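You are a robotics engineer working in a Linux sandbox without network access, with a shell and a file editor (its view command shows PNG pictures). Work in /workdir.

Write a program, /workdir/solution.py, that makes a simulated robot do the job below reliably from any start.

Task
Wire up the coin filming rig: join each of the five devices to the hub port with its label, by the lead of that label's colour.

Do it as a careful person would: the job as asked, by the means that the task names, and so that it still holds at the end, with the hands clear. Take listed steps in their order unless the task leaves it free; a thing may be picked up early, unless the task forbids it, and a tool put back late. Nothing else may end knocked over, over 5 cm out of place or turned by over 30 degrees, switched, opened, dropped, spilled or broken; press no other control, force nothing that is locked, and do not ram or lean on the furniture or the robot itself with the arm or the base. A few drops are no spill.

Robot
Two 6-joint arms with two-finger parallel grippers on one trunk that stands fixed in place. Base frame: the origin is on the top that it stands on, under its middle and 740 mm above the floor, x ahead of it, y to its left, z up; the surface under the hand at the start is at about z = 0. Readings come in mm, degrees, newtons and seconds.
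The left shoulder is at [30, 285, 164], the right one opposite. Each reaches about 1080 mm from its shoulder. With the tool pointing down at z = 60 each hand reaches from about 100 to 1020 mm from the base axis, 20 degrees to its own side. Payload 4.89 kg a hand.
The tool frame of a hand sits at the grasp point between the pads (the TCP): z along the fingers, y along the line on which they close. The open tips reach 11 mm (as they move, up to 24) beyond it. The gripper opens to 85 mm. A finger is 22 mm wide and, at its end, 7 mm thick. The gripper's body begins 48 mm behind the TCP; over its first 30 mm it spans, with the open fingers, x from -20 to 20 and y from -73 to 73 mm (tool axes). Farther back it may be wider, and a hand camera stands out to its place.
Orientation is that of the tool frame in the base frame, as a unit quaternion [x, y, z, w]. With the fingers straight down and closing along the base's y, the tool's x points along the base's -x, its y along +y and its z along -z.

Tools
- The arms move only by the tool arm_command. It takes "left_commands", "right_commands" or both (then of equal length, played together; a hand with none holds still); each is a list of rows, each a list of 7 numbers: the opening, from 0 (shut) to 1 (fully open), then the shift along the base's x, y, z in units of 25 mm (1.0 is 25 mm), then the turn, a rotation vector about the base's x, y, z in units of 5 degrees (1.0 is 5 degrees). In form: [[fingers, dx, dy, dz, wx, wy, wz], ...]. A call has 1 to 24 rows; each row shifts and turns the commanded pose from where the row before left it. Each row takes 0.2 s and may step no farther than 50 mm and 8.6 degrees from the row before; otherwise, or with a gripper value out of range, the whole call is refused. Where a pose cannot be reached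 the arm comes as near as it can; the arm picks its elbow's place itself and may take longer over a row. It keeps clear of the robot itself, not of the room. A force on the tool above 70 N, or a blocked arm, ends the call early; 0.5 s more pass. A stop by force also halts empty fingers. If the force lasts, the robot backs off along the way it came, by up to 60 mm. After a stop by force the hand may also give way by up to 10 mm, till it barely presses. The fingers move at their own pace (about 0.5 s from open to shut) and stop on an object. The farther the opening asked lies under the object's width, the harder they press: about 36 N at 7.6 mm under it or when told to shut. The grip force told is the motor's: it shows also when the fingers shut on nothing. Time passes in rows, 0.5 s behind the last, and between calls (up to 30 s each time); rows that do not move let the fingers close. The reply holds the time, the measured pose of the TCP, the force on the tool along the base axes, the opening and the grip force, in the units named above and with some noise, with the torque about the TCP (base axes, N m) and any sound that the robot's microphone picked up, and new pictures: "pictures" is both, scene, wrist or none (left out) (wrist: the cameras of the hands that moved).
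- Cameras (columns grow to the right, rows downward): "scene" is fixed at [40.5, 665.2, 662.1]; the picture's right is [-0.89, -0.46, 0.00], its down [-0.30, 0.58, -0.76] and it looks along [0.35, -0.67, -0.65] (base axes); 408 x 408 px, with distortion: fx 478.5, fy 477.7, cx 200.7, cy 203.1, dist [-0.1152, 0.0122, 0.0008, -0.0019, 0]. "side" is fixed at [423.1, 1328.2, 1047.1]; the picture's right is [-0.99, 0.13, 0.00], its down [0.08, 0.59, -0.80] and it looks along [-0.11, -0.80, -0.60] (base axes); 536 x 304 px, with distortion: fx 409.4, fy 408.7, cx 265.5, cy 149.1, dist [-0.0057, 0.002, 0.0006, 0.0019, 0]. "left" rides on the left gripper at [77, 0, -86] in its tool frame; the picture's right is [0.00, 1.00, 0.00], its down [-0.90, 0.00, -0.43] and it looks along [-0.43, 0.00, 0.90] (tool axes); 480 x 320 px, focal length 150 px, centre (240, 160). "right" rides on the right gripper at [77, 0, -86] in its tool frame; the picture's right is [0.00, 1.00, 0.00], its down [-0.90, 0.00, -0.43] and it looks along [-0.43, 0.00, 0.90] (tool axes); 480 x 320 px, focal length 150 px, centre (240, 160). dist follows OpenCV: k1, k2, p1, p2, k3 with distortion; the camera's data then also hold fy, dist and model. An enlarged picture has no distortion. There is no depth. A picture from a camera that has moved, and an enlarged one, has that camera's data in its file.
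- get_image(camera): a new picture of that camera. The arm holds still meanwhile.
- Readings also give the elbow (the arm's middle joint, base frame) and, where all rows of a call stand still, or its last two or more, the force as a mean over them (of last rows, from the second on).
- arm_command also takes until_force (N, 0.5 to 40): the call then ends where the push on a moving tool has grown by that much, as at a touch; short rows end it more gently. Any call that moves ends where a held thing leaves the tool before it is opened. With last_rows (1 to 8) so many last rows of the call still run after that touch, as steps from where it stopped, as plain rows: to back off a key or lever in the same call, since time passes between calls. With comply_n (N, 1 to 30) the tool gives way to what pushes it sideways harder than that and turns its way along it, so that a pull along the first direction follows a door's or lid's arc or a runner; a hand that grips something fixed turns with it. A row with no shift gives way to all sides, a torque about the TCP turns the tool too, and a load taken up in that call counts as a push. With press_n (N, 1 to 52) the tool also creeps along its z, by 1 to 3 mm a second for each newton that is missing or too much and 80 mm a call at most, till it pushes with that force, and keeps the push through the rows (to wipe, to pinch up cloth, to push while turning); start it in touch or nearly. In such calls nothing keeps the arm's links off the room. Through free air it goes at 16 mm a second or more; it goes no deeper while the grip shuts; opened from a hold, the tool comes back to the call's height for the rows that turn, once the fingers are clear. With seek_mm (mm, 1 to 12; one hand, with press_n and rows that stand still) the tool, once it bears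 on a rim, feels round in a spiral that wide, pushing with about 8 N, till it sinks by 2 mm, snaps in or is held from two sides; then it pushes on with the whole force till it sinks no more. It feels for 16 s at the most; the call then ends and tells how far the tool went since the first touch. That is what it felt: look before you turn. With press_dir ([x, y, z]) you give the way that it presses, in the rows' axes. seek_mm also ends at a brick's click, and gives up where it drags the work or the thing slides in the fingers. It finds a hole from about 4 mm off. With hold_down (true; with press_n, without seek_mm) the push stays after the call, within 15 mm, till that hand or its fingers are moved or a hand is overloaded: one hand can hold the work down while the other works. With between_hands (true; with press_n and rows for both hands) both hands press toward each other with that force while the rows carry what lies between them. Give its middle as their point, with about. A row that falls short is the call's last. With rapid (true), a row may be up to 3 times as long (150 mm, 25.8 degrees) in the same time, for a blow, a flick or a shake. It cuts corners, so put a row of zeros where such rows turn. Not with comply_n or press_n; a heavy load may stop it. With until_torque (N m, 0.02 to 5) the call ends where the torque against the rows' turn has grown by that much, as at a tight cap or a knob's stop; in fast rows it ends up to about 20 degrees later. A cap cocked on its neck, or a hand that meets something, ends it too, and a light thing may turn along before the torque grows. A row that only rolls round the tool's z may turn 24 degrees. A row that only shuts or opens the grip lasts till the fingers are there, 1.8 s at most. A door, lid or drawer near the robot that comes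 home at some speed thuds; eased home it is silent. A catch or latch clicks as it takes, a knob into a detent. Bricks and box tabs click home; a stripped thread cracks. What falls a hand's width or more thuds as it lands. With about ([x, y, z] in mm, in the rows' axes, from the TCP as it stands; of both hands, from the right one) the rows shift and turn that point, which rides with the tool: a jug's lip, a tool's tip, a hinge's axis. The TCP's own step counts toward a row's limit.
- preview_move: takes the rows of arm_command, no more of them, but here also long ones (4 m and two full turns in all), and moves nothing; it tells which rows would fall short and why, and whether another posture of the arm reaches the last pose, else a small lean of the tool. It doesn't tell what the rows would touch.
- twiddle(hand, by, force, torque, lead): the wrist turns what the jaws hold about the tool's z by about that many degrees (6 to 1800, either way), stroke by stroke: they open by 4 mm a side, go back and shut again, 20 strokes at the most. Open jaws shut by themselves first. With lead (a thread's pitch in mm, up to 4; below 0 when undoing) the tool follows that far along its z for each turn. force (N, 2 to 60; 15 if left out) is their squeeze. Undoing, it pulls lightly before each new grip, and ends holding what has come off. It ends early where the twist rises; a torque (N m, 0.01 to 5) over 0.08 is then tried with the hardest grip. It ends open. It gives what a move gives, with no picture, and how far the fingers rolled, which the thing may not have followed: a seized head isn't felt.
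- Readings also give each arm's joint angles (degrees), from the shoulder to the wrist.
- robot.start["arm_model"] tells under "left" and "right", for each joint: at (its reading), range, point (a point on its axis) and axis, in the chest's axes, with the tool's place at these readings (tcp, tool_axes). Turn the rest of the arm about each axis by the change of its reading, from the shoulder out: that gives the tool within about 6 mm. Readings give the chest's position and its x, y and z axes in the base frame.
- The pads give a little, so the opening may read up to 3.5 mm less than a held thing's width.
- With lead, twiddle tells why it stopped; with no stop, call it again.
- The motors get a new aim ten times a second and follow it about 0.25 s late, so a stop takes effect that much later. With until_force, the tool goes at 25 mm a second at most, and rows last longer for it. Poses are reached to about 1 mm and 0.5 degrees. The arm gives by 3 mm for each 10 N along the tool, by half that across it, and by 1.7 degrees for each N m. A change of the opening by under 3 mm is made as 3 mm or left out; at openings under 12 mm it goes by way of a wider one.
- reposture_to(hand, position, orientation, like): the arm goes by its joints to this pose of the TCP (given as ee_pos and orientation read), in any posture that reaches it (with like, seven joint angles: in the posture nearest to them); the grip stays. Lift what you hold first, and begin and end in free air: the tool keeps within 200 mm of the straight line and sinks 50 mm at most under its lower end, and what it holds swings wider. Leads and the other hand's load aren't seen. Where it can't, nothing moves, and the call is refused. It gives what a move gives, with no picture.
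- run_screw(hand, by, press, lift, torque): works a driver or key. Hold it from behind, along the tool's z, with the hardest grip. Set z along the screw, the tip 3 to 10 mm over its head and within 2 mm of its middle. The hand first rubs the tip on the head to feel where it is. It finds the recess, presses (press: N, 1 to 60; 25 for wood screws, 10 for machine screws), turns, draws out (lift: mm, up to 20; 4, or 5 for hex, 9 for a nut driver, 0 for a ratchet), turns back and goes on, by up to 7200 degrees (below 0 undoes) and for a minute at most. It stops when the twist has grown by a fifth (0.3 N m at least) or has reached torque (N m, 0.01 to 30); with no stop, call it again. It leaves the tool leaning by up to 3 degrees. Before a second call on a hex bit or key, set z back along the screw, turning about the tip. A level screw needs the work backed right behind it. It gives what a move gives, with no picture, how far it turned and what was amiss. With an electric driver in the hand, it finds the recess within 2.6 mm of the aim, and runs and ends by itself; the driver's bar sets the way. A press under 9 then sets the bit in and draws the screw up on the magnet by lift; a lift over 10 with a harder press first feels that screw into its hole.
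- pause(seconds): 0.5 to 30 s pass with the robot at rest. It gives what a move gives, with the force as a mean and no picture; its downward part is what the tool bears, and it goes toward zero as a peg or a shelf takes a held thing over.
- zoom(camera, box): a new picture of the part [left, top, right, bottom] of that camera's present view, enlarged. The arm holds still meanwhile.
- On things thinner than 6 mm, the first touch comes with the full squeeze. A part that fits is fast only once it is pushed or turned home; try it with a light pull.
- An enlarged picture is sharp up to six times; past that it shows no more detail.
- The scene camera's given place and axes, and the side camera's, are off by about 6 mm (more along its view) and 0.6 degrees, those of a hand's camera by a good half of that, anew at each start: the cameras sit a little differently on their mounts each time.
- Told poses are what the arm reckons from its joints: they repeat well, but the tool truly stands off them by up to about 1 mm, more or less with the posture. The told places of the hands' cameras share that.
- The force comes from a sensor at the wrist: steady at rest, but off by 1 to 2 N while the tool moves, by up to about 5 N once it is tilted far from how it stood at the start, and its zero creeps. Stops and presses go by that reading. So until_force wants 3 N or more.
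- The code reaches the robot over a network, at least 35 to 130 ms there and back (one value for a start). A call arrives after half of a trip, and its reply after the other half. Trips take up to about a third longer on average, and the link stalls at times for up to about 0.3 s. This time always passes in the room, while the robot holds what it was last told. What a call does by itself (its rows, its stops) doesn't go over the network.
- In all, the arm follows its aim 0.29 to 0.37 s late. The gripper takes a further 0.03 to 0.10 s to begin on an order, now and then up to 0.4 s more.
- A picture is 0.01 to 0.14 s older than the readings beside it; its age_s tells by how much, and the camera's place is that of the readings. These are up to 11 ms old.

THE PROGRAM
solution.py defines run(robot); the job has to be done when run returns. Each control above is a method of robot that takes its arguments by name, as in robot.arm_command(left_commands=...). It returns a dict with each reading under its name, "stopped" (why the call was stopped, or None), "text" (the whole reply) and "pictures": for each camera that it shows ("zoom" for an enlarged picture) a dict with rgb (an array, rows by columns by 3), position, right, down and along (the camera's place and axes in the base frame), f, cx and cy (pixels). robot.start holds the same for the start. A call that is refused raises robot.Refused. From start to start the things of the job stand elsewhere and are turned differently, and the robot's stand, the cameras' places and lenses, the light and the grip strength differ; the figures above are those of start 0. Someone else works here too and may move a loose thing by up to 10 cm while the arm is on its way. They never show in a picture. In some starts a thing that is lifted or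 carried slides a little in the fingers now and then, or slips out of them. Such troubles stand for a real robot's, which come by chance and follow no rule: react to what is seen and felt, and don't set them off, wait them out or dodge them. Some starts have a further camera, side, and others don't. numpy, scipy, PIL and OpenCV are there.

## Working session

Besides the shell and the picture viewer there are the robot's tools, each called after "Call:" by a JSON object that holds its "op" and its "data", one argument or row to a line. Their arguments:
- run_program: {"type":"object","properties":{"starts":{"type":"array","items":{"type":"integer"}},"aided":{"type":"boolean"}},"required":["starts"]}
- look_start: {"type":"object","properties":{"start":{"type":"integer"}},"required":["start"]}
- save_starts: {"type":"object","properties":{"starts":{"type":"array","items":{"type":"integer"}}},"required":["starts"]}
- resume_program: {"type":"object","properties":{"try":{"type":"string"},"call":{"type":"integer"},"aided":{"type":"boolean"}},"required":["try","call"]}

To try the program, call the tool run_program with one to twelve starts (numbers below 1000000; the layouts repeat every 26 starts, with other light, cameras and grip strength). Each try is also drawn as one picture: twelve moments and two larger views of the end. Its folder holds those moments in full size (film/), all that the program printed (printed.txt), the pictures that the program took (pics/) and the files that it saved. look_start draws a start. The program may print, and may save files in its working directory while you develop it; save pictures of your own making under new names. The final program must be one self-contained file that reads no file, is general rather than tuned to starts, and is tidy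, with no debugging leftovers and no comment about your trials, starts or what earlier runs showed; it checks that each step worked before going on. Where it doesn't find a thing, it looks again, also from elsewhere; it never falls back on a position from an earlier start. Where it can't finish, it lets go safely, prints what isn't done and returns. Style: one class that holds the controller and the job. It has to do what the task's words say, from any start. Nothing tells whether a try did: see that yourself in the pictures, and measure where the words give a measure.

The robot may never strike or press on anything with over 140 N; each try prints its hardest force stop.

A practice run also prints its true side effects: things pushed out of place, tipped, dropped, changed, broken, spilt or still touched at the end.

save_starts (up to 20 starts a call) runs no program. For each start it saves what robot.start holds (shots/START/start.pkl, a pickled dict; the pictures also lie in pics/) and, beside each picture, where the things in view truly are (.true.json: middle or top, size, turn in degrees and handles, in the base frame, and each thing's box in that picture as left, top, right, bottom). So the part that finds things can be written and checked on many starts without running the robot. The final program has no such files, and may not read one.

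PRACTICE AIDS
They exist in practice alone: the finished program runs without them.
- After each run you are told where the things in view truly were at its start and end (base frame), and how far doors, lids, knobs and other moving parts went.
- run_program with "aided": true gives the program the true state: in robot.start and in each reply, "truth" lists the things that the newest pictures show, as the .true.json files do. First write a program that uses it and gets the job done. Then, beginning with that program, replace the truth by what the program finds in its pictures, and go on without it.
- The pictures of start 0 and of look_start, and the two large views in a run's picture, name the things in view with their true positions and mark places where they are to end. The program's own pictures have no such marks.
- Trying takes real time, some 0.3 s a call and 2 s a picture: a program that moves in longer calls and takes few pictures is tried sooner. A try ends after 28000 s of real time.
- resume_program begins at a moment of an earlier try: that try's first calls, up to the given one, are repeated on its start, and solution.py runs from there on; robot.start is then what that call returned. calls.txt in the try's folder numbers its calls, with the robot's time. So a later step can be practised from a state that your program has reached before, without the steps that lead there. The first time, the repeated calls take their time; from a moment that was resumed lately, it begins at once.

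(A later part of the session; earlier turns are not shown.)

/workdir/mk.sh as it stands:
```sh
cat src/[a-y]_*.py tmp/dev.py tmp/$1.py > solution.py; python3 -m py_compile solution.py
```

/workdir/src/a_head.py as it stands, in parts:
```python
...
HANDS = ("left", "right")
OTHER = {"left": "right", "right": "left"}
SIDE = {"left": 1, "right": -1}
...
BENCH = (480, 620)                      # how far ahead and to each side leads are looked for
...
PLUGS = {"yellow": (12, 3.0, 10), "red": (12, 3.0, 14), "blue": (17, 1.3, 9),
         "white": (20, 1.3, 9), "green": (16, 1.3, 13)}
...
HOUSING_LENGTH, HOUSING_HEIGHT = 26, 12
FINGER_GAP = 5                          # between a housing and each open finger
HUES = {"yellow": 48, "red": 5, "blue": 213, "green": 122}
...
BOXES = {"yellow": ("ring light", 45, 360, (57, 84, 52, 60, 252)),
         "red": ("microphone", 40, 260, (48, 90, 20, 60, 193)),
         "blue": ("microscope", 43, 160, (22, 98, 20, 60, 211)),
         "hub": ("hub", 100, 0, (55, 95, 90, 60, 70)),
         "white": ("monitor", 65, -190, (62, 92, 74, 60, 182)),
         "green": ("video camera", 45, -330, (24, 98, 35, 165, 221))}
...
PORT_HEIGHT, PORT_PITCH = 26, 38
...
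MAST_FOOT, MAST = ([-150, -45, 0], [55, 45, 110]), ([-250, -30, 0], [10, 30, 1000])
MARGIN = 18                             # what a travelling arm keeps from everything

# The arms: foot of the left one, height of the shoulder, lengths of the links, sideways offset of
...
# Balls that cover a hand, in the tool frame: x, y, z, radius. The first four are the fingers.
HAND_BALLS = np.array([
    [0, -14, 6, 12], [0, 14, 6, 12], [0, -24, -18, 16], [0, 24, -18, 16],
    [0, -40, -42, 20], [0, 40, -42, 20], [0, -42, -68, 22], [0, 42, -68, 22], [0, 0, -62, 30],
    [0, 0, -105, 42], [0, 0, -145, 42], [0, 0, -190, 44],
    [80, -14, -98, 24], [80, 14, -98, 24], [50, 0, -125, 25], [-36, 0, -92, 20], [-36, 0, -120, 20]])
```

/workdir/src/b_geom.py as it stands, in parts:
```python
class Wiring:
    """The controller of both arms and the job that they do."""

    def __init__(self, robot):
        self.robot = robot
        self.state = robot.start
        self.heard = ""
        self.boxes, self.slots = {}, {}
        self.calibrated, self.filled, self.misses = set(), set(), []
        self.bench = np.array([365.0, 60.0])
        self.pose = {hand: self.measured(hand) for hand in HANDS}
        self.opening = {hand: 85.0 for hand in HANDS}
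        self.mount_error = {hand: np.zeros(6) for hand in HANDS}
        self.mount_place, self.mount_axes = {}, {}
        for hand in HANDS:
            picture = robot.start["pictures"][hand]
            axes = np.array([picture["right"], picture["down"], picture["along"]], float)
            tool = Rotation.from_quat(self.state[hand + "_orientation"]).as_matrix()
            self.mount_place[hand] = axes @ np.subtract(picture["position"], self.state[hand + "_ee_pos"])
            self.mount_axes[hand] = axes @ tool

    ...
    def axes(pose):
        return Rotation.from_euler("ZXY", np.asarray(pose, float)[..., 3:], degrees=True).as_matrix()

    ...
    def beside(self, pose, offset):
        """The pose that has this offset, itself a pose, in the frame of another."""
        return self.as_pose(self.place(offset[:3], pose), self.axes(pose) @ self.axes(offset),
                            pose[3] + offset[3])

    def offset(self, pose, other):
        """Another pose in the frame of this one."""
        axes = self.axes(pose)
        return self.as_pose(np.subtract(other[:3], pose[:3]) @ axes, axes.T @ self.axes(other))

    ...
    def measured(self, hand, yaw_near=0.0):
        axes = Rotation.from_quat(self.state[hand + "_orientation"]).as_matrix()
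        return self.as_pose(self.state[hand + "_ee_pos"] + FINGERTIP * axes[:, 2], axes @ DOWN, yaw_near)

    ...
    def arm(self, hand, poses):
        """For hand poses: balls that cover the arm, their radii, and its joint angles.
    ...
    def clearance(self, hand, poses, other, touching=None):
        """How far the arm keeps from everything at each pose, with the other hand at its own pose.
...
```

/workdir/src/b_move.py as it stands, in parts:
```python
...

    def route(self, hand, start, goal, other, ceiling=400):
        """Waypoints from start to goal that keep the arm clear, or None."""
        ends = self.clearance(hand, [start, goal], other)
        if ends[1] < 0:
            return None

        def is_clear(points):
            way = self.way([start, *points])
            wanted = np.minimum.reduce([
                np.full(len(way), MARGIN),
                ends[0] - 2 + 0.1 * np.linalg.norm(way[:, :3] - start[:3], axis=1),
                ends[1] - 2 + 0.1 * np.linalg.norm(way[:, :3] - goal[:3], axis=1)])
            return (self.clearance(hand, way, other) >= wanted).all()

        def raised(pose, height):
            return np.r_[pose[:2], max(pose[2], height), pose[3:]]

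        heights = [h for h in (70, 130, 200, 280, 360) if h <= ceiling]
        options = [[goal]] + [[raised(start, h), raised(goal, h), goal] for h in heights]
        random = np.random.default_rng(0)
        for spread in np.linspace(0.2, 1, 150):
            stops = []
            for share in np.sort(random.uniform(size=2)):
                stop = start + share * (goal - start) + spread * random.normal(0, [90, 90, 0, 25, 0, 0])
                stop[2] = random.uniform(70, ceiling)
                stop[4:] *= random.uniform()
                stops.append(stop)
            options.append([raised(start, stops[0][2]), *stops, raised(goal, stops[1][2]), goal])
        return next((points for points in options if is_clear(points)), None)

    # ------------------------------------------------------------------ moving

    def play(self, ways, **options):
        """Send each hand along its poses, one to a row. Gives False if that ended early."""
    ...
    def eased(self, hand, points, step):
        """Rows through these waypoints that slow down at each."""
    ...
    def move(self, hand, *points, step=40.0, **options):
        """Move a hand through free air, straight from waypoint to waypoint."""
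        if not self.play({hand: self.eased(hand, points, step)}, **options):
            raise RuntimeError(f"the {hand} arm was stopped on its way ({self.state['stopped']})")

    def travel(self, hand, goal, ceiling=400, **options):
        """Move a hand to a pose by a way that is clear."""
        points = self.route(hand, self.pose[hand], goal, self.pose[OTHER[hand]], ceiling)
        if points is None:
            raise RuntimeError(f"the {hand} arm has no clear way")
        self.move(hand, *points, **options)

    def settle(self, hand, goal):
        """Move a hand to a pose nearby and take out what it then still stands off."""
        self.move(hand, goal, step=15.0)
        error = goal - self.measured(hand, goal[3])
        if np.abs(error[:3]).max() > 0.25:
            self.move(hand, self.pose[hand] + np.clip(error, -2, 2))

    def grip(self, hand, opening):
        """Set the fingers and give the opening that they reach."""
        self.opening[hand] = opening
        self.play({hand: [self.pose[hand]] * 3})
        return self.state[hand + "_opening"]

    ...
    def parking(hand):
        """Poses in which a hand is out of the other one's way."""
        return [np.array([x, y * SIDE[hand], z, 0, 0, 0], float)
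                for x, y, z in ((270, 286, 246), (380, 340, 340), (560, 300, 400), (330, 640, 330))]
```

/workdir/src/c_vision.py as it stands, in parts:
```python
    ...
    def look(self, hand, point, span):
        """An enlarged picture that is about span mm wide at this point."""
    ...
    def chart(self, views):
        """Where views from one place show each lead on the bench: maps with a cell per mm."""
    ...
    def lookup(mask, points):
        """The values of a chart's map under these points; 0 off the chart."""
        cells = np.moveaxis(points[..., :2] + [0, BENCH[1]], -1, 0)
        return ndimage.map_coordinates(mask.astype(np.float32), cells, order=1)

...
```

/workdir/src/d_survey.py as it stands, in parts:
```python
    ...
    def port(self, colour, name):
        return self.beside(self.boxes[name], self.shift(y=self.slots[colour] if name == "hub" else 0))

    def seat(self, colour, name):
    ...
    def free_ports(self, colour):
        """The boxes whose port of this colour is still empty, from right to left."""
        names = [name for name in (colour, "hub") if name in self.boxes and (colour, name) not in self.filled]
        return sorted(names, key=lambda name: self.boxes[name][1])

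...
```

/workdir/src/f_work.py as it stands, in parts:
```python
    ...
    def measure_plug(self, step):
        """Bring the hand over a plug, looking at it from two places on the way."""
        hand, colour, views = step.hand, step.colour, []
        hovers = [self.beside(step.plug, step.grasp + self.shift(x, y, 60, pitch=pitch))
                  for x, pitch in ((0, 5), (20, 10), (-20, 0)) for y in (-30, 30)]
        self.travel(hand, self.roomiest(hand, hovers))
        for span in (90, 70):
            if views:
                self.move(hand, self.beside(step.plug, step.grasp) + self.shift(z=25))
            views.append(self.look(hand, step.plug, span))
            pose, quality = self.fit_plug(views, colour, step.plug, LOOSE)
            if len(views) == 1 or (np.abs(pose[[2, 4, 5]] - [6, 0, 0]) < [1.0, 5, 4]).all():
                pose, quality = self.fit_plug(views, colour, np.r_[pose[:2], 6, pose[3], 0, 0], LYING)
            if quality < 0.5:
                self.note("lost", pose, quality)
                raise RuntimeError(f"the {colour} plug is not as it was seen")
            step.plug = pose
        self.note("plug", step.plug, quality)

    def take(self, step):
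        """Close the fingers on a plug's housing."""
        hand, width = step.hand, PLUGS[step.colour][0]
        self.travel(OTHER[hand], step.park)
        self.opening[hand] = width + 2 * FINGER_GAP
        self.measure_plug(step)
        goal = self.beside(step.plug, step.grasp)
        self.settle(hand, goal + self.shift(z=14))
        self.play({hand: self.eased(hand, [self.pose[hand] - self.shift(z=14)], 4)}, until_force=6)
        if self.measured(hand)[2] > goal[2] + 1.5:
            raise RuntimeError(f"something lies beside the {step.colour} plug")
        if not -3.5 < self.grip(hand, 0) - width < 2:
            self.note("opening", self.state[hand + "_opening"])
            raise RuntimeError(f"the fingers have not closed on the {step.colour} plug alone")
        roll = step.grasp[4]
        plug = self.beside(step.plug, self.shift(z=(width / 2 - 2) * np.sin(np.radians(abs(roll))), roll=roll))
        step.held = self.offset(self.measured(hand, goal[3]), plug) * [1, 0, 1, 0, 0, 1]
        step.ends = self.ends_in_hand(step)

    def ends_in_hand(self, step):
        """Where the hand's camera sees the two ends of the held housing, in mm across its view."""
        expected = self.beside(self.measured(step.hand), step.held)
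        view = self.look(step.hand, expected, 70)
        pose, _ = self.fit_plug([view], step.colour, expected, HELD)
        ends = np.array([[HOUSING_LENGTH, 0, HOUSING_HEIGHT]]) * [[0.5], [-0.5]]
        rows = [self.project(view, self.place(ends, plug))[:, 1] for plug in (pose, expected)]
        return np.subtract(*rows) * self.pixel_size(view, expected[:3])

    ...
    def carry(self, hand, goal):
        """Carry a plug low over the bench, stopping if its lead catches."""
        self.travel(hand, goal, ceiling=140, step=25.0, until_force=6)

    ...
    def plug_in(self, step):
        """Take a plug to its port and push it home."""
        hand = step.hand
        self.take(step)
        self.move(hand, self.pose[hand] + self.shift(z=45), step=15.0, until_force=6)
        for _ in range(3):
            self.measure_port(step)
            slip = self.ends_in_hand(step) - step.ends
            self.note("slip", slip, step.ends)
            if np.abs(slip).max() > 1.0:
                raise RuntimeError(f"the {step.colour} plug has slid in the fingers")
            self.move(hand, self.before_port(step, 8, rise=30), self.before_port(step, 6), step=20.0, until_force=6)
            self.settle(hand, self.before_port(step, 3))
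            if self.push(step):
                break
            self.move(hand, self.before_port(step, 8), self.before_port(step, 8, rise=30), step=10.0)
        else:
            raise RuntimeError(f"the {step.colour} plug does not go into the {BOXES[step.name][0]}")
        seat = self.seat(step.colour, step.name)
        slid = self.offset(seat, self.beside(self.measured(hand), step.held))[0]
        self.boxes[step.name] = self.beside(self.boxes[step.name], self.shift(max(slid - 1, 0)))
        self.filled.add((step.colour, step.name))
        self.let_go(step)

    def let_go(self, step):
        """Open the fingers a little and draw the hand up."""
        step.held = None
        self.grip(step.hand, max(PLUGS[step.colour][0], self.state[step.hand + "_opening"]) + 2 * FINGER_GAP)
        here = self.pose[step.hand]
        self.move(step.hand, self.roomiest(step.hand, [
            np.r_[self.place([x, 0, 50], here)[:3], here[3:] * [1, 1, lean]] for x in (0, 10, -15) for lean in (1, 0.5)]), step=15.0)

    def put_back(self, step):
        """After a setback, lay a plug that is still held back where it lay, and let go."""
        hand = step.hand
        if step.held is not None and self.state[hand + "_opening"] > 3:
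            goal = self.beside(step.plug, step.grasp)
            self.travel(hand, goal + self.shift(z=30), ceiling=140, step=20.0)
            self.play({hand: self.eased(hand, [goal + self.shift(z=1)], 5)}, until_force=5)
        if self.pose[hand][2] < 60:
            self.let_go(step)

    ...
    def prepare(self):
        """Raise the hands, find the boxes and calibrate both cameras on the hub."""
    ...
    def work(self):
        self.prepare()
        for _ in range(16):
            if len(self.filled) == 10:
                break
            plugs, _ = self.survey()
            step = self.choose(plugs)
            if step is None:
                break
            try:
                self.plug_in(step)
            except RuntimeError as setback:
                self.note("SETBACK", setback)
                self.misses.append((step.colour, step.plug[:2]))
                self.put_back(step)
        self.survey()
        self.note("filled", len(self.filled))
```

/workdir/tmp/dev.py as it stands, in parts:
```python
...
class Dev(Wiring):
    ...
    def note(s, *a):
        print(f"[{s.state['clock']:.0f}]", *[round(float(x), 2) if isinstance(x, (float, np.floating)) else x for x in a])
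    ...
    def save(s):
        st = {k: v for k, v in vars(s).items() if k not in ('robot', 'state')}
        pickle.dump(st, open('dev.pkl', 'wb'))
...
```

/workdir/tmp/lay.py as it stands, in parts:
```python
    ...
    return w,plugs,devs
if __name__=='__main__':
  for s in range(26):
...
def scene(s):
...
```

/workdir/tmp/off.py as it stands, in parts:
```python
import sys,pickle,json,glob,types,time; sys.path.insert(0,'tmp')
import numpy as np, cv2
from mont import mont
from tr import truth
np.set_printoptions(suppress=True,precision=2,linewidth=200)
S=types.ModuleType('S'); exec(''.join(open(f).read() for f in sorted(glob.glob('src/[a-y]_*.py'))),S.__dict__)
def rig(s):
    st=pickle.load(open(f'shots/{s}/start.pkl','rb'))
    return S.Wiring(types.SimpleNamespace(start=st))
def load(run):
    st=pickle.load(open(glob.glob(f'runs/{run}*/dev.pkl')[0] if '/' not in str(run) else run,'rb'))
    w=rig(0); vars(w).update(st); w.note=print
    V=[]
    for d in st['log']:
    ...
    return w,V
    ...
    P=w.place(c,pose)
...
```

```bash
cd /workdir; python3 - <<'E'
p='src/a_head.py'; s=open(p).read()
a=s.index("HAND_BALLS = "); b=s.index("class Wiring")
s=s[:a]+'''HAND_BALLS = np.array([
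    [0, -13, 12, 11], [0, 13, 12, 11], [0, -17, -8, 13], [0, 17, -8, 13],
    [0, -34, -27, 12], [0, 34, -27, 12], [0, -44, -47, 12], [0, 44, -47, 12],
    [0, -52, -68, 14], [0, 52, -68, 14], [0, 0, -36, 19], [0, 0, -62, 30],
    [0, 0, -105, 42], [0, 0, -145, 42], [0, 0, -190, 44],
    [80, -14, -98, 24], [80, 14, -98, 24], [50, 0, -125, 25], [-36, 0, -92, 20], [-36, 0, -120, 20]])


'''+s[b:]
s=s.replace("""MARGIN = 18                             # what a travelling arm keeps from everything
""","""MARGIN, LEAST_ROOM = 18, 5              # what an arm keeps from everything: on its way, at work
""")
s=s.replace("""FINGER_GAP = 5 ""","""CORD = 5                                # thickness of a lead
FINGER_GAP = 5 """)
open(p,'w').write(s)

p='src/b_move.py'; s=open(p).read()
s=s.replace("def route(self, hand, start, goal, other, ceiling=400):","def route(self, hand, start, goal, other, ceiling=400, margin=MARGIN):")
s=s.replace("np.full(len(way), MARGIN),","np.full(len(way), margin),")
s=s.replace("""        points = self.route(hand, self.pose[hand], goal, self.pose[OTHER[hand]], ceiling)
        if points is None:
            raise RuntimeError(f"the {hand} arm has no clear way")
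        self.move(hand, *points, **options)
""","""        if np.abs(goal - self.pose[hand]).max() < 0.1:
            return
        for margin in (MARGIN, LEAST_ROOM, 0):
            points = self.route(hand, self.pose[hand], goal, self.pose[OTHER[hand]], ceiling, margin)
            if points is not None:
                return self.move(hand, *points, **options)
        raise RuntimeError(f"the {hand} arm has no clear way")
""")
open(p,'w').write(s)

p='src/c_vision.py'; s=open(p).read()
s=s.rstrip()+'''

    def trace(self, chart, colour, plug):
        """Poses every 5 mm along the lead behind a plug, as far as a chart shows it."""
        ridge = cv2.GaussianBlur(np.float32(chart.masks[colour]), (0, 0), 1.5)
        behind = np.outer(np.arange(-2, -25, -2), [1, 0, 0])
        poses = [self.beside(self.shift(*plug[:2], 6, plug[3]), self.shift(-20))]
        while len(poses) < 90:
            turns = [poses[-1] + self.shift(yaw=yaw) for yaw in (0, -4, 4, -9, 9, -15, 15, -22, 22)]
            shares = self.lookup(ridge, np.array([self.place(behind, turn) for turn in turns])).mean(1)
            if shares.max() < 0.25:
                break
            poses.append(self.beside(turns[shares.argmax()], self.shift(-5)))
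        return poses

'''
s=s.replace("mask.astype(np.float32), cells","np.asarray(mask, np.float32), cells")
open(p,'w').write(s)

p='src/d_survey.py'; s=open(p).read()
s=s.replace("""        return self.beside(self.boxes[name], self.shift(y=self.slots[colour] if name == "hub" else 0))
""","""        box = self.shift(*self.boxes[name][:2], PORT_HEIGHT, self.boxes[name][3])
        return self.beside(box, self.shift(y=self.slots[colour] if name == "hub" else 0))
""")
open(p,'w').write(s)
p='src/b_geom.py'; s=open(p).read()
s=s.replace("self.calibrated, self.filled, self.misses = set(), set(), []","self.calibrated, self.filled = set(), set()\n        self.misses, self.laid = [], []")
open(p,'w').write(s)
E
cat > src/e_plan.py <<'E'
    # ------------------------------------------------------------------ choosing what to do

    def taken(self, plug):
        """A map of where leads lie, without this plug and the lead just behind it."""
        own = np.zeros(plug.chart.seen.shape, np.uint8)
        spine = np.array([self.place([x, 0, 0], plug.pose) for x in (20, -13)] + [pose[:3] for pose in plug.lead[:16]])
        cells = np.int32(spine[:, 1::-1] + [BENCH[1], 0])
        cv2.polylines(own, [cells[:2]], False, 1, PLUGS[plug.colour][0] + 9)
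        cv2.polylines(own, [cells[1:]], False, 1, 13)
        own = own.astype(bool) & plug.chart.masks[plug.colour]
        return np.float32(np.any(list(plug.chart.masks.values()), 0) & ~own)

    def crowding(self, taken, pose, width, inner=0.0):
        """The share of the room that the fingers need around a pose which leads take up."""
        room = np.array([[s, side * t, 0] for s in range(-16, 11, 2) for side in (-1, 1)
                         for t in np.arange(inner, width / 2 + FINGER_GAP + 9)])
        return self.lookup(taken, self.place(room, pose)).mean()

    def destination(self, plug, plugs):
        """The box for a plug, such that its lead ends up in a plain bend."""
        names = self.free_ports(plug.colour)
        mates = [other for other in plugs if other.colour == plug.colour and other is not plug]
        if len(names) == 1 or not mates:
            return min(names, key=lambda name: np.linalg.norm(self.boxes[name][:2] - plug.pose[:2]))
        left = self.axes(plug.pose)[:, 1] + self.axes(mates[0].pose)[:, 1] + [0, 0.3, 0]
        return names[int(left @ (plug.pose - mates[0].pose)[:3] > 0)]

    def anchor(self, colour):
        """The port in which one end of a lead already sits, or None."""
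        return next((self.port(*port) for port in self.filled if port[0] == colour), None)

    def unwound(self, plug):
        """A plug's pose with its yaw counted so that turning it to its port leaves no loop."""
        anchor = self.anchor(plug.colour)
        middle = 0 if anchor is None else 70 * np.sign(self.port(plug.colour, plug.name)[1] - anchor[1])
        return plug.pose + self.shift(yaw=360 * np.round((middle - plug.pose[3]) / 360))

    def grasps(self, width, yaws, rolls, pitches):
        """Poses of a hand in the frame of what it takes, with the fingertips just off the bench."""
        grasps = np.array([self.shift(-3, 0, -4.5, yaw, roll, pitch)
                           for yaw in yaws for roll in rolls for pitch in pitches])
        grasps[:, 2] += np.abs(np.sin(np.radians(grasps[:, 4:]))) @ [width / 2 + FINGER_GAP + 6, 11]
        return grasps

    def room(self, hand, frames, grasps, other, touching=None):
        """For each grasp, the least clearance of the arm with what it holds at each of these poses."""
        poses = [self.beside(frame, grasp) for grasp in grasps for frame in frames]
        return self.clearance(hand, poses, other, touching).reshape(len(grasps), -1).min(1)

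    def holds(self, colour, pose, width, grasps):
        """The ways to take hold of something at this pose, the handiest first."""
        steps, frames = [], [pose + self.shift(z=z) for z in (0, 25, 45)]
        awkward = np.abs(grasps[:, 3:] - [0, 0, -15 * (width > CORD)]) @ [0.02, 1.0, 0.3]
        for hand in HANDS:
            for rank, park in enumerate(self.parking(OTHER[hand])):
                rooms = self.room(hand, frames, grasps, park)
                costs = np.maximum(MARGIN - rooms, 0) + awkward + 2 * rank - SIDE[hand] * pose[1] / 100
                steps += [SimpleNamespace(cost=cost, hand=hand, park=park, colour=colour, width=width,
                                          pose=pose, grasp=grasp, held=None)
                          for cost, room, grasp in zip(costs, rooms, grasps) if room >= LEAST_ROOM]
        return sorted(steps, key=lambda step: step.cost)

    def has_ways(self, step, goal):
        """Whether the arm can come from home, carry what it takes to this pose, and go back."""
        hand, home = step.hand, self.home(step.hand)
        lifted, goal = (self.beside(pose, step.grasp) for pose in (step.pose + self.shift(z=45), goal))
        return all(self.route(hand, start, end, step.park, ceiling, 10) is not None
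                   for start, end, ceiling in ((lifted, goal, 140), (home, lifted, 400), (goal, home, 400)))

    def plug_steps(self, colour, pose, name):
        """The ways to take a plug at this pose straight to a port, the handiest first."""
        width, _, tip = PLUGS[colour]
        seat = self.seat(colour, name)
        frames = [self.beside(seat, self.shift(x, 0, z)) for x, z in ((0, 0), (-tip - 8, 0), (-tip - 8, 30))]
        steps = []
        for step in self.holds(colour, pose, width, self.grasps(width, [0], [0], range(-25, 1, 5))):
            room = self.room(step.hand, frames, [step.grasp], step.park, name)[0]
            if room >= LEAST_ROOM:
                step.cost += max(MARGIN - room, 0) - SIDE[step.hand] * seat[1] / 100
                step.action, step.name, step.goal = self.plug_in, name, frames[-1]
                steps.append(step)
        return sorted(steps, key=lambda step: step.cost)

    def plug_step(self, plug):
        steps = self.plug_steps(plug.colour, self.unwound(plug), plug.name)
        return next((step for step in steps[:4] if step.cost < 30 and self.has_ways(step, step.goal)), None)

    def is_slack(self, colour, start, goal, length):
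        """Whether a point that has this much lead to its plugged end may go from start to goal."""
        anchor = self.anchor(colour)
        return anchor is None or (np.linalg.norm(goal[:2] - anchor[:2])
                                  < max(np.linalg.norm(start[:2] - anchor[:2]), 0.65 * length))

    def shift_step(self, plug):
        """A step that lays a plug down nearby, where a hand can then take it to its port."""
        width, pose = PLUGS[plug.colour][0], self.unwound(plug)
        grasps = self.grasps(width, (0, 180, -180), (0, -6, 6, -12, 12), range(-30, 21, 10))
        steps = [step for step in self.holds(plug.colour, pose, width, grasps)[:12] if step.cost < 32]
        shifts = [self.shift(far * np.cos(way), far * np.sin(way), 0, -np.sign(pose[3]) * min(turn, abs(pose[3])))
                  for far in (20, 45, 75, 110, 150, 200) for way in np.radians(range(0, 360, 30))
                  for turn in (0, 30, 60, 100)]
        port = self.port(plug.colour, plug.name)
        shifts.sort(key=lambda shift: np.linalg.norm(shift[:2]) + 0.4 * abs(shift[3])
                    + 0.3 * np.linalg.norm(pose[:2] + shift[:2] - port[:2]))
        for shift in shifts:
            goal = self.shift(*pose[:2], 6, pose[3]) + shift
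            if self.crowding(plug.taken, goal, width + 8) > 0.01 or not self.is_slack(plug.colour, pose, goal, 450):
                continue
            step = next((step for step in steps if self.room(
                step.hand, [goal, goal + self.shift(z=45)], [step.grasp], step.park)[0] > 10), None)
            if step and self.is_handy(plug, goal) and self.has_ways(step, goal + self.shift(z=25)):
                step.action, step.goal = self.lay_aside, goal
                return step
        return None

    def is_handy(self, plug, pose):
        """Whether a plug that comes to lie about at this pose can go straight to its port."""
        return all(any(step.cost < 22 for step in self.plug_steps(plug.colour, pose + error, plug.name))
                   for error in (self.shift(-12, 12 * np.sign(pose[1])), self.shift(8)))

    def drag_step(self, plug):
        """A step that pinches the lead behind a plug and draws the plug out into the open."""
        grasps = self.grasps(CORD, (0, 180, -180), [0], (0, -8, 8)) - self.shift(-3, 0, 0.6)
        for index in range(4 + 4 * plug.misses, min(len(plug.lead), 50), 2):
            pose = plug.lead[index]
            if (self.crowding(plug.taken, pose, CORD + 8, inner=7) > 0.01
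                    or self.lookup(plug.chart.masks[plug.colour], self.place(
                        np.outer(range(-10, 11, 2), [1, 0, 0]), pose)).mean() < 0.8):
                continue
            steps = [step for step in self.holds(plug.colour, pose, CORD, grasps)[:6] if step.cost < 16]
            open_bench = self.shift(self.bench[0] - 150, np.clip(pose[1], -170, 170))
            far = np.clip(np.linalg.norm((open_bench - plug.pose)[:2]), 70, 150)
            goals = [self.shift(*self.place([-far * np.cos(way), far * np.sin(way), 0], pose), pose[3])
                     for way in np.radians(range(-75, 76, 15))]
            for goal in sorted(goals, key=lambda goal: np.linalg.norm((goal - open_bench)[:2]))[:5]:
                for step in steps:
                    if (self.is_slack(plug.colour, pose, goal, 430 - 5 * index)
                            and self.room(step.hand, [goal], [step.grasp], step.park)[0] > 10
                            and self.has_ways(step, goal + self.shift(z=25))):
                        step.action, step.goal = self.lay_aside, goal
                        return step
        return None

    def choose(self, plugs):
        """The next step. Plugs that lie free go first, then leads already begun, then the farthest."""
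        def count(marks, plug, reach):
            return sum(colour == plug.colour and np.linalg.norm(place[:2] - plug.pose[:2]) < reach
                       for colour, place in marks)

        for plug in plugs:
            plug.name, plug.misses = self.destination(plug, plugs), count(self.misses, plug, 15)
            plug.lead = self.trace(plug.chart, plug.colour, plug.pose)
            plug.taken = self.taken(plug)
            plug.crowding = self.crowding(plug.taken, plug.pose, PLUGS[plug.colour][0])
            plug.rank = (3000 * plug.crowding + 400 * plug.misses + 600 * max(1.9 - plug.quality, 0)
                         + 300 * len(self.free_ports(plug.colour)) - plug.pose[0]
                         - 200 * count(self.laid[-1:], plug, 30))
        for plug in sorted(plugs, key=lambda plug: plug.rank):
            step = None
            if plug.crowding < 0.06 and plug.misses < 2:
                step = self.plug_step(plug) or self.shift_step(plug)
            step = step or self.drag_step(plug)
            self.note("plan", plug.colour, plug.name, plug.pose[[0, 1, 3]].round(), plug.quality, plug.crowding, step and (step.action.__name__, step.width, step.hand, step.grasp[3:], step.park[:2], round(step.cost), step.pose[[0, 1, 3]].round(), step.goal[[0, 1, 3]].round()))
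            if step:
                step.origin = plug.pose
                return step
        return None

E
python3 - <<'E'
p='/workdir/src/f_work.py'; s=open(p).read()
s=s.replace("step.plug","step.pose")
a=s.index("    def take(self, step):"); b=s.index("    def ends_in_hand")
s=s[:a]+'''    def measure_lead(self, step):
        """Bring the hand over a stretch of lead and look where exactly that lies."""
        self.travel(step.hand, self.beside(step.pose, step.grasp) + self.shift(z=45))
        mask = self.chart([self.look(step.hand, step.pose, 130)]).masks[step.colour]
        options = [self.beside(step.pose, self.shift(y=y, yaw=yaw))
                   for y in sorted(range(-14, 15), key=abs) for yaw in (0, -12, 12, -24, 24)]
        stretch = np.mgrid[-12:13:3, -2:3, 0:1].reshape(3, -1).T
        shares = self.lookup(mask, np.array([self.place(stretch, pose) for pose in options])).mean(1)
        if shares.max() < 0.5:
            raise RuntimeError(f"the {step.colour} lead is not as it was seen")
        step.pose = options[shares.argmax()]

    def take(self, step):
        """Close the fingers on a plug's housing or on a lead."""
        hand, width = step.hand, step.width
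        self.travel(OTHER[hand], step.park)
        self.opening[hand] = max(width + 2 * FINGER_GAP, 20)
        (self.measure_plug if width > CORD else self.measure_lead)(step)
        goal = self.beside(step.pose, step.grasp)
        self.settle(hand, goal + self.shift(z=14))
        self.play({hand: self.eased(hand, [self.pose[hand] - self.shift(z=14)], 4)}, until_force=6)
        if self.measured(hand)[2] > goal[2] + 1.5:
            self.note("blocked", self.measured(hand), goal)
            raise RuntimeError(f"something lies beside the {step.colour} lead")
        if not -3.5 < self.grip(hand, 0) - width < 2.5:
            self.note("opening", self.state[hand + "_opening"])
            raise RuntimeError(f"the fingers have not closed on the {step.colour} lead as they should")
        step.held = self.offset(self.measured(hand, goal[3]), step.pose) * [1, 0, 1, 0, 0, 1]

    def lay_down(self, step, pose):
        """Carry what the hand holds to a pose on the bench."""
        goal = self.beside(pose, step.grasp)
        self.carry(step.hand, goal + self.shift(z=25))
        self.play({step.hand: self.eased(step.hand, [goal + self.shift(z=1)], 5)}, until_force=6)

    def lay_aside(self, step):
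        """Move a plug or a lead to a handier place."""
        self.take(step)
        self.move(step.hand, self.pose[step.hand] + self.shift(z=25), step=15.0, until_force=6)
        self.lay_down(step, step.goal)
        self.let_go(step)
        self.laid.append((step.colour, step.goal))

'''+s[b:]
s=s.replace("""        self.take(step)
        self.move(hand, self.pose[hand] + self.shift(z=45)""","""        self.take(step)
        ends = self.ends_in_hand(step)
        self.move(hand, self.pose[hand] + self.shift(z=45)""").replace("step.ends","ends")
s=s.replace("max(PLUGS[step.colour][0], self.state[step.hand + \"_opening\"]) + 2 * FINGER_GAP","max(step.width, self.state[step.hand + \"_opening\"], 10) + 2 * FINGER_GAP")
a=s.index("        if step.held is not None and"); b=s.index("        if self.pose[hand][2] < 60")
s=s[:a]+'''        if step.held is not None and self.state[hand + "_opening"] > 1.5:
            try:
                self.lay_down(step, step.pose)
            except RuntimeError:
                self.play({hand: self.eased(hand, [np.r_[self.pose[hand][:2], 10, self.pose[hand][3:]]], 5)},
                          until_force=6)
'''+s[b:]
s=s.replace("        if self.pose[hand][2] < 60:","        if step.held is not None or self.pose[hand][2] < 40:")
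s=s.replace("range(16)","range(22)").replace("self.plug_in(step)\n            except","step.action(step)\n            except").replace("self.misses.append((step.colour, step.pose[:2]))","self.misses.append((step.colour, step.origin))")
open(p,'w').write(s)
E
cat > tmp/t.py <<'E'
import sys; sys.path.insert(0,'tmp')
from lay import *
for s in range(26):
    w,plugs=scene(s); o=[]; t0=time.time()
    for p in plugs:
        p.name=w.destination(p,plugs); p.taken=np.zeros((480,1240),np.float32)
        st=w.plug_step(p)
        if st is None:
            st=w.shift_step(p)
            o.append(f"{p.colour[0]}>{p.name[0]}{p.pose[[0,1,3]].astype(int).tolist()}:"+(f"{st.hand[0]}{st.grasp[3:].astype(int).tolist()}c{st.cost:.0f}>{st.goal[[0,1,3]].astype(int).tolist()}" if st else 'NONE').replace(' ',''))
    print(s,round(time.time()-t0),*o,flush=True)
E
time timeout 560 python3 tmp/t.py
```

```text
Traceback (most recent call last):
  File "<stdin>", line 2, in <module>
ValueError: substring not found
Traceback (most recent call last):
  File "/workdir/tmp/t.py", line 7, in <module>
    st=w.plug_step(p)
  File "<string>", line 833, in plug_step
  File "<string>", line 824, in plug_steps
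  File "<string>", line 801, in holds
NameError: name 'CORD' is not defined

real	0m0.564s
user	0m0.584s
sys	0m0.083s
```

```bash
cd /workdir; tail -3 src/a_head.py | cat -A | cut -c1-60; head -3 src/b_geom.py; python3 - <<'E'
p='src/a_head.py'; s=open(p).read()
a=s.index("HAND_BALLS = ")
s=s[:a]+'''HAND_BALLS = np.array([
    [0, -13, 12, 11], [0, 13, 12, 11], [0, -17, -8, 13], [0, 17, -8, 13],
    [0, -34, -27, 12], [0, 34, -27, 12], [0, -44, -47, 12], [0, 44, -47, 12],
    [0, -52, -68, 14], [0, 52, -68, 14], [0, 0, -36, 19], [0, 0, -62, 30],
    [0, 0, -105, 42], [0, 0, -145, 42], [0, 0, -190, 44],
    [80, -14, -98, 24], [80, 14, -98, 24], [50, 0, -125, 25], [-36, 0, -92, 20], [-36, 0, -120, 20]])


'''
s=s.replace("""MARGIN = 18                             # what a travelling arm keeps from everything
""","""MARGIN, LEAST_ROOM = 18, 5              # what an arm keeps from everything: on its way, at work
""")
s=s.replace("""FINGER_GAP = 5 ""","""CORD = 5                                # thickness of a lead
FINGER_GAP = 5 """)
open(p,'w').write(s)

p='src/b_move.py'; s=open(p).read()
s=s.replace("def route(self, hand, start, goal, other, ceiling=400):","def route(self, hand, start, goal, other, ceiling=400, margin=MARGIN):")
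s=s.replace("np.full(len(way), MARGIN),","np.full(len(way), margin),")
s=s.replace("""        points = self.route(hand, self.pose[hand], goal, self.pose[OTHER[hand]], ceiling)
        if points is None:
            raise RuntimeError(f"the {hand} arm has no clear way")
        self.move(hand, *points, **options)
""","""        if np.abs(goal - self.pose[hand]).max() < 0.1:
            return
        for margin in (MARGIN, LEAST_ROOM, 0):
            points = self.route(hand, self.pose[hand], goal, self.pose[OTHER[hand]], ceiling, margin)
            if points is not None:
                return self.move(hand, *points, **options)
        raise RuntimeError(f"the {hand} arm has no clear way")
""")
open(p,'w').write(s)

p='src/c_vision.py'; s=open(p).read()
s=s.rstrip()+'''

    def trace(self, chart, colour, plug):
        """Poses every 5 mm along the lead behind a plug, as far as a chart shows it."""
        ridge = cv2.GaussianBlur(np.float32(chart.masks[colour]), (0, 0), 1.5)
        behind = np.outer(np.arange(-2, -25, -2), [1, 0, 0])
        poses = [self.beside(self.shift(*plug[:2], 6, plug[3]), self.shift(-20))]
        while len(poses) < 90:
            turns = [poses[-1] + self.shift(yaw=yaw) for yaw in (0, -4, 4, -9, 9, -15, 15, -22, 22)]
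            shares = self.lookup(ridge, np.array([self.place(behind, turn) for turn in turns])).mean(1)
            if shares.max() < 0.25:
                break
            poses.append(self.beside(turns[shares.argmax()], self.shift(-5)))
        return poses

'''
s=s.replace("mask.astype(np.float32), cells","np.asarray(mask, np.float32), cells")
open(p,'w').write(s)

p='src/d_survey.py'; s=open(p).read()
s=s.replace("""        return self.beside(self.boxes[name], self.shift(y=self.slots[colour] if name == "hub" else 0))
""","""        box = self.shift(*self.boxes[name][:2], PORT_HEIGHT, self.boxes[name][3])
        return self.beside(box, self.shift(y=self.slots[colour] if name == "hub" else 0))
""")
open(p,'w').write(s)
p='src/b_geom.py'; s=open(p).read()
s=s.replace("self.calibrated, self.filled, self.misses = set(), set(), []","self.calibrated, self.filled = set(), set()\n        self.misses, self.laid = [], []")
open(p,'w').write(s)
E
time timeout 560 python3 tmp/t.py
```

```text
    [80, -14, -98, 24], [80, 14, -98, 24], [50, 0, -125, 25]
$
$
class Wiring:
    """The controller of both arms and the job that they do."""

0 13 g>g[222, -489, -102]:NONE g>h[267, -499, -102]:r[0,-6,0]c6>[284,-489,-102]
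1 99 r>r[175, 297, 92]:l[0,0,-30]c2>[250,297,92] w>w[242, -71, -93]:l[0,0,-20]c2>[242,-116,0] y>y[246, 415, 118]:l[0,0,-30]c0>[301,319,88]
2 4 g>g[176, -393, -104]:NONE g>h[221, -405, -104]:r[0,-6,-30]c6>[243,-366,-104] r>h[370, 195, 114]:l[-180,6,-20]c14>[350,195,114] y>y[105, 312, 107]:NONE y>h[149, 326, 107]:l[0,12,-30]c13>[187,303,107]
3 2 g>g[174, -441, -98]:NONE g>h[219, -447, -98]:l[0,-12,-30]c31>[256,-382,-98]
4 1
5 26 g>g[191, -378, -94]:l[0,-12,-30]c30>[255,-340,-94] y>y[172, 396, 118]:NONE y>h[213, 417, 118]:l[0,6,-30]c6>[235,378,118]
6 13 g>g[259, -332, -79]:NONE y>y[144, 285, 127]:l[0,0,-30]c2>[189,285,127]
7 12 g>g[259, -505, -78]:r[0,-12,0]c11>[369,-505,-78] g>h[304, -495, -78]:r[0,0,10]c3>[314,-477,-78] r>h[364, 190, 113]:l[-180,6,-20]c9>[346,180,113] w>h[373, -368, -91]:NONE y>y[181, 346, 103]:l[0,6,-30]c7>[219,323,103]
8 8 g>g[224, -391, -57]:l[0,-12,20]c30>[279,-295,-57] g>h[263, -366, -57]:r[180,0,-30]c4>[285,-327,-57]
9 36 g>g[93, -260, -118]:l[0,0,-30]c13>[157,-222,-118] g>h[134, -281, -118]:l[0,0,-30]c25>[144,-263,-88] r>h[383, 355, 88]:NONE w>w[276, -206, -86]:r[180,0,-10]c3>[266,-223,-56] y>y[236, 416, 117]:l[0,0,-30]c0>[274,393,117]
10 4 g>g[136, -318, -56]:NONE g>h[174, -292, -56]:NONE w>h[377, -240, -92]:r[0,12,-30]c26>[357,-240,-92]
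11 5 g>g[208, -337, -65]:r[0,-12,-30]c13>[272,-299,-65] r>h[378, 136, 80]:l[0,-12,-20]c24>[378,116,50] y>y[206, 363, 54]:NONE
12 1
13 5 y>y[113, 305, 85]:l[0,12,-30]c13>[150,240,85]
14 4 g>g[245, -409, -105]:r[0,0,-30]c0>[320,-409,-105]
15 5 y>y[134, 304, 124]:l[0,0,-30]c1>[209,304,124] y>h[172, 330, 124]:l[0,0,-30]c1>[182,312,124]
16 37 g>h[260, -274, -123]:l[0,0,-20]c6>[240,-274,-93]
17 11 b>b[310, -53, -110]:r[180,-6,-20]c11>[292,-43,-110] g>g[256, -496, -100]:NONE
18 3 g>g[134, -321, -96]:NONE g>h[180, -325, -96]:r[0,0,-30]c1>[190,-307,-96] y>y[288, 406, 66]:l[-180,0,-20]c1>[326,383,66]
19 42 g>g[198, -349, -66]:NONE w>w[271, -176, -86]:l[0,0,-20]c3>[281,-193,-26] y>h[374, 486, 71]:l[-180,0,-30]c3>[356,476,71]
20 2 g>g[156, -343, -107]:NONE
21 2 y>y[199, 359, 85]:l[0,12,-30]c13>[237,336,85]
22 9 g>g[263, -449, -74]:r[180,6,-20]c7>[318,-353,-74] y>y[94, 272, 123]:l[0,0,-30]c2>[116,233,93] y>h[133, 295, 116]:l[0,0,-30]c2>[150,285,116]
23 7 r>h[353, 193, 129]:l[-180,0,-20]c3>[353,173,99] y>y[240, 425, 77]:l[-180,-12,-30]c16>[335,369,77] y>h[285, 415, 77]:l[-180,0,-20]c1>[307,376,77]
24 4 w>h[376, -261, -74]:r[0,12,-20]c19>[358,-251,-74] y>y[138, 315, 108]:l[0,6,-30]c7>[213,315,108]
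25 2 w>h[367, -268, -107]:r[180,0,-20]c15>[349,-258,-107] y>y[203, 310, 94]:l[0,0,-20]c-2>[223,310,94]
real	5m57.981s
user	5m54.595s
sys	0m2.068s
```

```bash
cd /workdir; cat > tmp/t2.py <<'E'
import sys; sys.path.insert(0,'tmp')
from lay import *
def why(w,hand,pose,other,touching=None):
    balls,radii,J=w.arm(hand,pose); x,y,z=balls[0].T; o={}
    o['wall']=(y-w.bench[1]-S.SIDE_WALL-radii).min()
    def block(l,lo,hi): return np.linalg.norm(np.maximum(np.maximum(lo-l,l-hi),0),axis=1)-radii
    for n,b in w.boxes.items():
        _,half,_,(f,bk,th,bo,top)=S.BOXES[n]; l=(balls[0]-[*b[:2],0])@w.axes(b)
        g=block(l,np.array([f,-th,bo]),np.array([bk,th,top])); o[n+'T%d'%g.argmin()]=g.min()
        g=block(l,np.array([0,-half,0]),np.array([100,half,60]))[4:]; o[n+'L%d'%(g.argmin()+4)]=g.min()
    for k,B in(('foot',S.MAST_FOOT),('mast',S.MAST)): g=block(balls[0],*map(np.array,B)); o[k+'%d'%g.argmin()]=g.min()
    ob,os_,_=w.arm(S.OTHER[hand],other); g=np.linalg.norm(balls[0][:,None]-ob[0],axis=2)-os_-10-radii[:,None]; o['other%s'%(np.unravel_index(g.argmin(),g.shape),)]=g.min()
    return J[0].round(), {k.replace('np.int64',''):round(v) for k,v in o.items() if v<18}
if __name__=='__main__':
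  for s,c,xy in((1,'white',242),(9,'white',276),(16,'green',260),(19,'white',271),(6,'green',259)):
    w,plugs=scene(s); p=[p for p in plugs if p.colour==c and p.pose[0]==xy][0]; p.name=w.destination(p,plugs)
    st=w.plug_steps(c,p.pose,p.name); print(s,len(st))
    for x in st[:5]:
        lifted,goal=(w.beside(q,x.grasp) for q in (x.pose+w.shift(z=45),x.goal)); home=w.home(x.hand)
        print('  ',x.hand,x.grasp[5],x.park[:2],round(x.cost),[w.route(x.hand,a,b,x.park,ce,10) is not None for a,b,ce in((lifted,goal,140),(home,lifted,400),(goal,home,400))])
    for h in S.HANDS:
        for pi in(-10,-20): print('  ',h,pi,*why(w,h,w.beside(w.seat(c,p.name),w.shift(-20,0,0,0,0,pi)),w.home(S.OTHER[h])),'|',*why(w,h,w.beside(p.pose,w.shift(-3,0,0,0,0,pi)),w.home(S.OTHER[h])))
    print('   home',*why(w,'right',w.home('right'),w.home('left')))
E
python3 tmp/t2.py
```

```text
1 48
   right -15.0 [270. 286.] -2 [True, False, False]
   right -20.0 [270. 286.] -1 [True, False, False]
   right -15.0 [380. 340.] 0 [True, False, False]
   right -25.0 [270. 286.] 1 [True, False, False]
   right -20.0 [380. 340.] 1 [True, False, False]
   left -10 [ 56.  27. 106. 138.  98.  56.] {} | [ 51.  17. 126. 151.  83. -41.] {}
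   left -20 [ 60.  27. 109. 147. 107.  59.] {} | [ 47.  17. 133. 164.  76. -44.] {}
   right -10 [ 32.  -0. 144. 152.  95.  31.] {} | [ 47.   9. 131. 133.  96. 141.] {}
   right -20 [ 36.   2. 149. 167. 102.  34.] {} | [ 51.  14. 124. 122. 102. 146.] {}
   home [ -0. -41. 127.  86.  90.  -0.] {}
9 41
   right -20.0 [270. 286.] -2 [True, False, True]
   right -25.0 [270. 286.] 0 [True, False, True]
   right -20.0 [380. 340.] 0 [True, False, True]
   right -15.0 [270. 286.] 1 [True, False, True]
   right -25.0 [380. 340.] 2 [True, False, True]
   left -10 [ 51.  29. 102. 138.  98.  50.] {} | [ 57.  31. 103. 143.  85. -28.] {'other((51), (6))': 18}
   left -20 [ 54.  29. 106. 147. 106.  53.] {} | [ 55.  30. 111. 158.  80. -29.] {}
   right -10 [ 27.   6. 137. 152.  95.  27.] {} | [ 28.  -3. 146. 139.  99. 114.] {}
   right -20 [ 30.   7. 143. 168. 100.  29.] {} | [ 35.   2. 141. 133. 107. 122.] {}
   home [ -0. -41. 127.  86.  90.  -0.] {}
16 36
   right -20.0 [270. 286.] 0 [True, False, True]
   right -25.0 [270. 286.] 0 [True, False, True]
   right -20.0 [380. 340.] 2 [True, False, True]
   right -25.0 [380. 340.] 2 [True, False, True]
   right -15.0 [270. 286.] 3 [True, False, True]
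   left -10 [ 43.  19. 119. 145.  97.  42.] {} | [ 60.  39.  88. 132.  81. -63.] {'other((53), (4))': -38}
   left -20 [ 46.  20. 123. 157. 104.  45.] {} | [ 56.  37.  94. 140.  72. -66.] {'other((51), (4))': 8}
   right -10 [ 40.  16. 124. 147.  96.  39.] {} | [ 12. -12. 152. 133.  97. 136.] {}
   right -20 [ 43.  17. 128. 160. 104.  42.] {} | [ 18.  -5. 146. 125. 102. 143.] {}
   home [ -0. -41. 127.  86.  90.  -0.] {}
19 46
   right -15.0 [270. 286.] -3 [True, False, True]
   right -20.0 [270. 286.] -2 [True, False, True]
   right -15.0 [380. 340.] -1 [True, False, True]
   right -25.0 [270. 286.] 0 [True, False, True]
   right -20.0 [380. 340.] 0 [True, False, True]
   left -10 [ 51.  29. 102. 138.  98.  50.] {} | [ 56.  28. 108. 145.  85. -30.] {}
   left -20 [ 54.  29. 106. 147. 106.  53.] {} | [ 54.  28. 116. 160.  79. -31.] {}
   right -10 [ 27.   6. 137. 152.  95.  27.] {} | [ 33.  -0. 143. 138.  99. 119.] {}
   right -20 [ 30.   7. 143. 168. 100.  29.] {} | [ 39.   5. 138. 131. 106. 127.] {}
   home [ -0. -41. 127.  86.  90.  -0.] {}
6 0
   left -10 [ 64.  55.  55. 113.  99.  66.] {'mast33': 7, 'other((47), (2))': -51} | [ 64.  44.  80. 134.  87. -14.] {'mast33': 12, 'other((51), (3))': -53}
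   left -20 [ 67.  54.  58. 120. 109.  68.] {'mast33': -12, 'other((47), (0))': -46} | [ 63.  42.  90. 151.  85. -15.] {'other((51), (0))': -37}
   right -10 [-22. -23. 159. 145.  86. -24.] {} | [  1. -25. 161. 139. 100.  80.] {}
   right -20 [-29. -32. 167. 153.  80. -29.] {} | [ 13. -16. 159. 143. 110.  92.] {}
   home [ -0. -41. 127.  86.  90.  -0.] {}
```

```bash
cd /workdir; cat > tmp/t3.py <<'E'
import sys; sys.path.insert(0,'tmp')
from t2 import *
w,plugs=scene(9); p=[p for p in plugs if p.colour=='white' and p.pose[0]==276][0]; p.name='white'
x=w.plug_steps('white',p.pose,p.name)[0]
lifted=w.beside(x.pose+w.shift(z=45),x.grasp); home=w.home('right')
for q in w.way([home,lifted]): print(q.round(),w.clearance('right',q,x.park).round(),*why(w,'right',q,x.park))
E
python3 tmp/t3.py
```

```text
[ 270. -286.  246.    0.    0.    0.] [40.] [ -0. -41. 127.  86.  90.  -0.] {}
[ 270. -280.  231.   -7.    0.   -2.] [34.] [  2. -42. 130.  90.  90.   9.] {}
[ 271. -273.  216.  -13.    0.   -3.] [22.] [  5. -42. 133.  94.  91.  18.] {}
[ 271. -267.  201.  -20.    0.   -5.] [7.] [  8. -41. 135.  98.  92.  27.] {'wall': 7}
[ 272. -260.  186.  -26.    0.   -6.] [-8.] [ 11. -40. 137. 102.  94.  37.] {'wall': -8}
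[ 272. -254.  171.  -33.    0.   -8.] [-21.] [ 14. -38. 139. 106.  96.  47.] {'wall': -21}
[ 273. -248.  156.  -40.    0.   -9.] [-32.] [ 18. -35. 140. 110.  98.  57.] {'wall': -32}
[ 273. -241.  141.  -46.    0.  -11.] [-38.] [ 22. -32. 141. 114. 100.  67.] {'wall': -38}
[ 274. -235.  126.  -53.    0.  -12.] [-39.] [ 25. -28. 142. 117. 102.  77.] {'wall': -39}
[ 274. -229.  110.  -60.    0.  -14.] [-35.] [ 28. -24. 142. 119. 104.  87.] {'wall': -35}
[ 274. -222.   95.  -66.    0.  -15.] [-25.] [ 30. -19. 142. 121. 105.  96.] {'wall': -25}
[ 275. -216.   80.  -73.    0.  -17.] [-11.] [ 32. -14. 141. 122. 106. 105.] {'wall': -11}
[ 275. -209.   65.  -79.    0.  -18.] [5.] [ 34.  -9. 140. 123. 107. 114.] {'wall': 5}
[ 276. -203.   50.  -86.    0.  -20.] [24.] [ 35.  -5. 138. 123. 107. 122.] {}
```

```bash
cd /workdir; python3 - <<'E'
p='src/b_move.py'; s=open(p).read()
a=s.index("        def is_clear(points):"); b=s.index("    # ------------------------------------------------------------------ moving")
s=s[:a]+'''        def is_clear(*poses):
            way = self.way(poses)
            wanted = np.minimum.reduce([
                np.full(len(way), margin),
                ends[0] - 2 + 0.1 * np.linalg.norm(way[:, :3] - start[:3], axis=1),
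                ends[1] - 2 + 0.1 * np.linalg.norm(way[:, :3] - goal[:3], axis=1)])
            return (self.clearance(hand, way, other) >= wanted).all()

        if is_clear(start, goal):
            return [goal]
        random = np.random.default_rng(0)
        stops = start + random.uniform(size=(400, 6)) * (goal - start)
        stops += random.uniform(size=(400, 1)) * random.normal(0, [100, 100, 0, 20, 0, 5], (400, 6))
        stops[:, 2] = random.uniform(60, ceiling, 400)
        stops = stops[self.clearance(hand, stops, other) > margin]
        lengths = np.linalg.norm(stops - start, axis=1) + np.linalg.norm(stops - goal, axis=1)
        firsts, lasts = [], []
        for stop in stops[np.argsort(lengths)][::2][:70]:
            first, last = is_clear(start, stop), is_clear(stop, goal)
            if first and last:
                return [stop, goal]
            firsts += [stop] * int(first)
            lasts += [stop] * int(last)
        pairs = sorted(((a, b) for a in firsts for b in lasts), key=lambda pair: np.linalg.norm(np.subtract(*pair)))
        return next(([a, b, goal] for a, b in pairs[:40] if is_clear(a, b)), None)

'''+s[b:]
open(p,'w').write(s)
E
python3 tmp/t2.py | grep -v '|'
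cat > tmp/x3.py <<'E'
def run(robot):
    w = Dev(robot)
    w.prepare()
    w.opening['left']=18
    w.travel('left', w.shift(270,130,60))
    for g in (w.shift(270,-60,130,90,0,-60),w.shift(270,-60,60,90,0,-50), w.shift(360,-20,290,130,0,-30)):
        try: w.travel('right', g)
        except RuntimeError as e: print(e); continue
        w.look('right',[270,130,190],330)
    w.save()
E
sh mk.sh x3
```

```text
1 48
   right -15.0 [270. 286.] -2 [True, False, True]
   right -20.0 [270. 286.] -1 [True, False, True]
   right -15.0 [380. 340.] 0 [True, False, True]
   right -25.0 [270. 286.] 1 [True, False, True]
   right -20.0 [380. 340.] 1 [True, False, True]
   home [ -0. -41. 127.  86.  90.  -0.] {}
9 41
   right -20.0 [270. 286.] -2 [True, True, True]
   right -25.0 [270. 286.] 0 [True, True, True]
   right -20.0 [380. 340.] 0 [True, True, True]
   right -15.0 [270. 286.] 1 [True, True, True]
   right -25.0 [380. 340.] 2 [True, True, True]
   home [ -0. -41. 127.  86.  90.  -0.] {}
16 36
   right -20.0 [270. 286.] 0 [True, True, True]
   right -25.0 [270. 286.] 0 [True, True, True]
   right -20.0 [380. 340.] 2 [True, True, True]
   right -25.0 [380. 340.] 2 [True, True, True]
   right -15.0 [270. 286.] 3 [True, True, True]
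   home [ -0. -41. 127.  86.  90.  -0.] {}
19 46
   right -15.0 [270. 286.] -3 [True, True, True]
   right -20.0 [270. 286.] -2 [True, True, True]
   right -15.0 [380. 340.] -1 [True, True, True]
   right -25.0 [270. 286.] 0 [True, True, True]
   right -20.0 [380. 340.] 0 [True, True, True]
   home [ -0. -41. 127.  86.  90.  -0.] {}
6 0
   home [ -0. -41. 127.  86.  90.  -0.] {}
```

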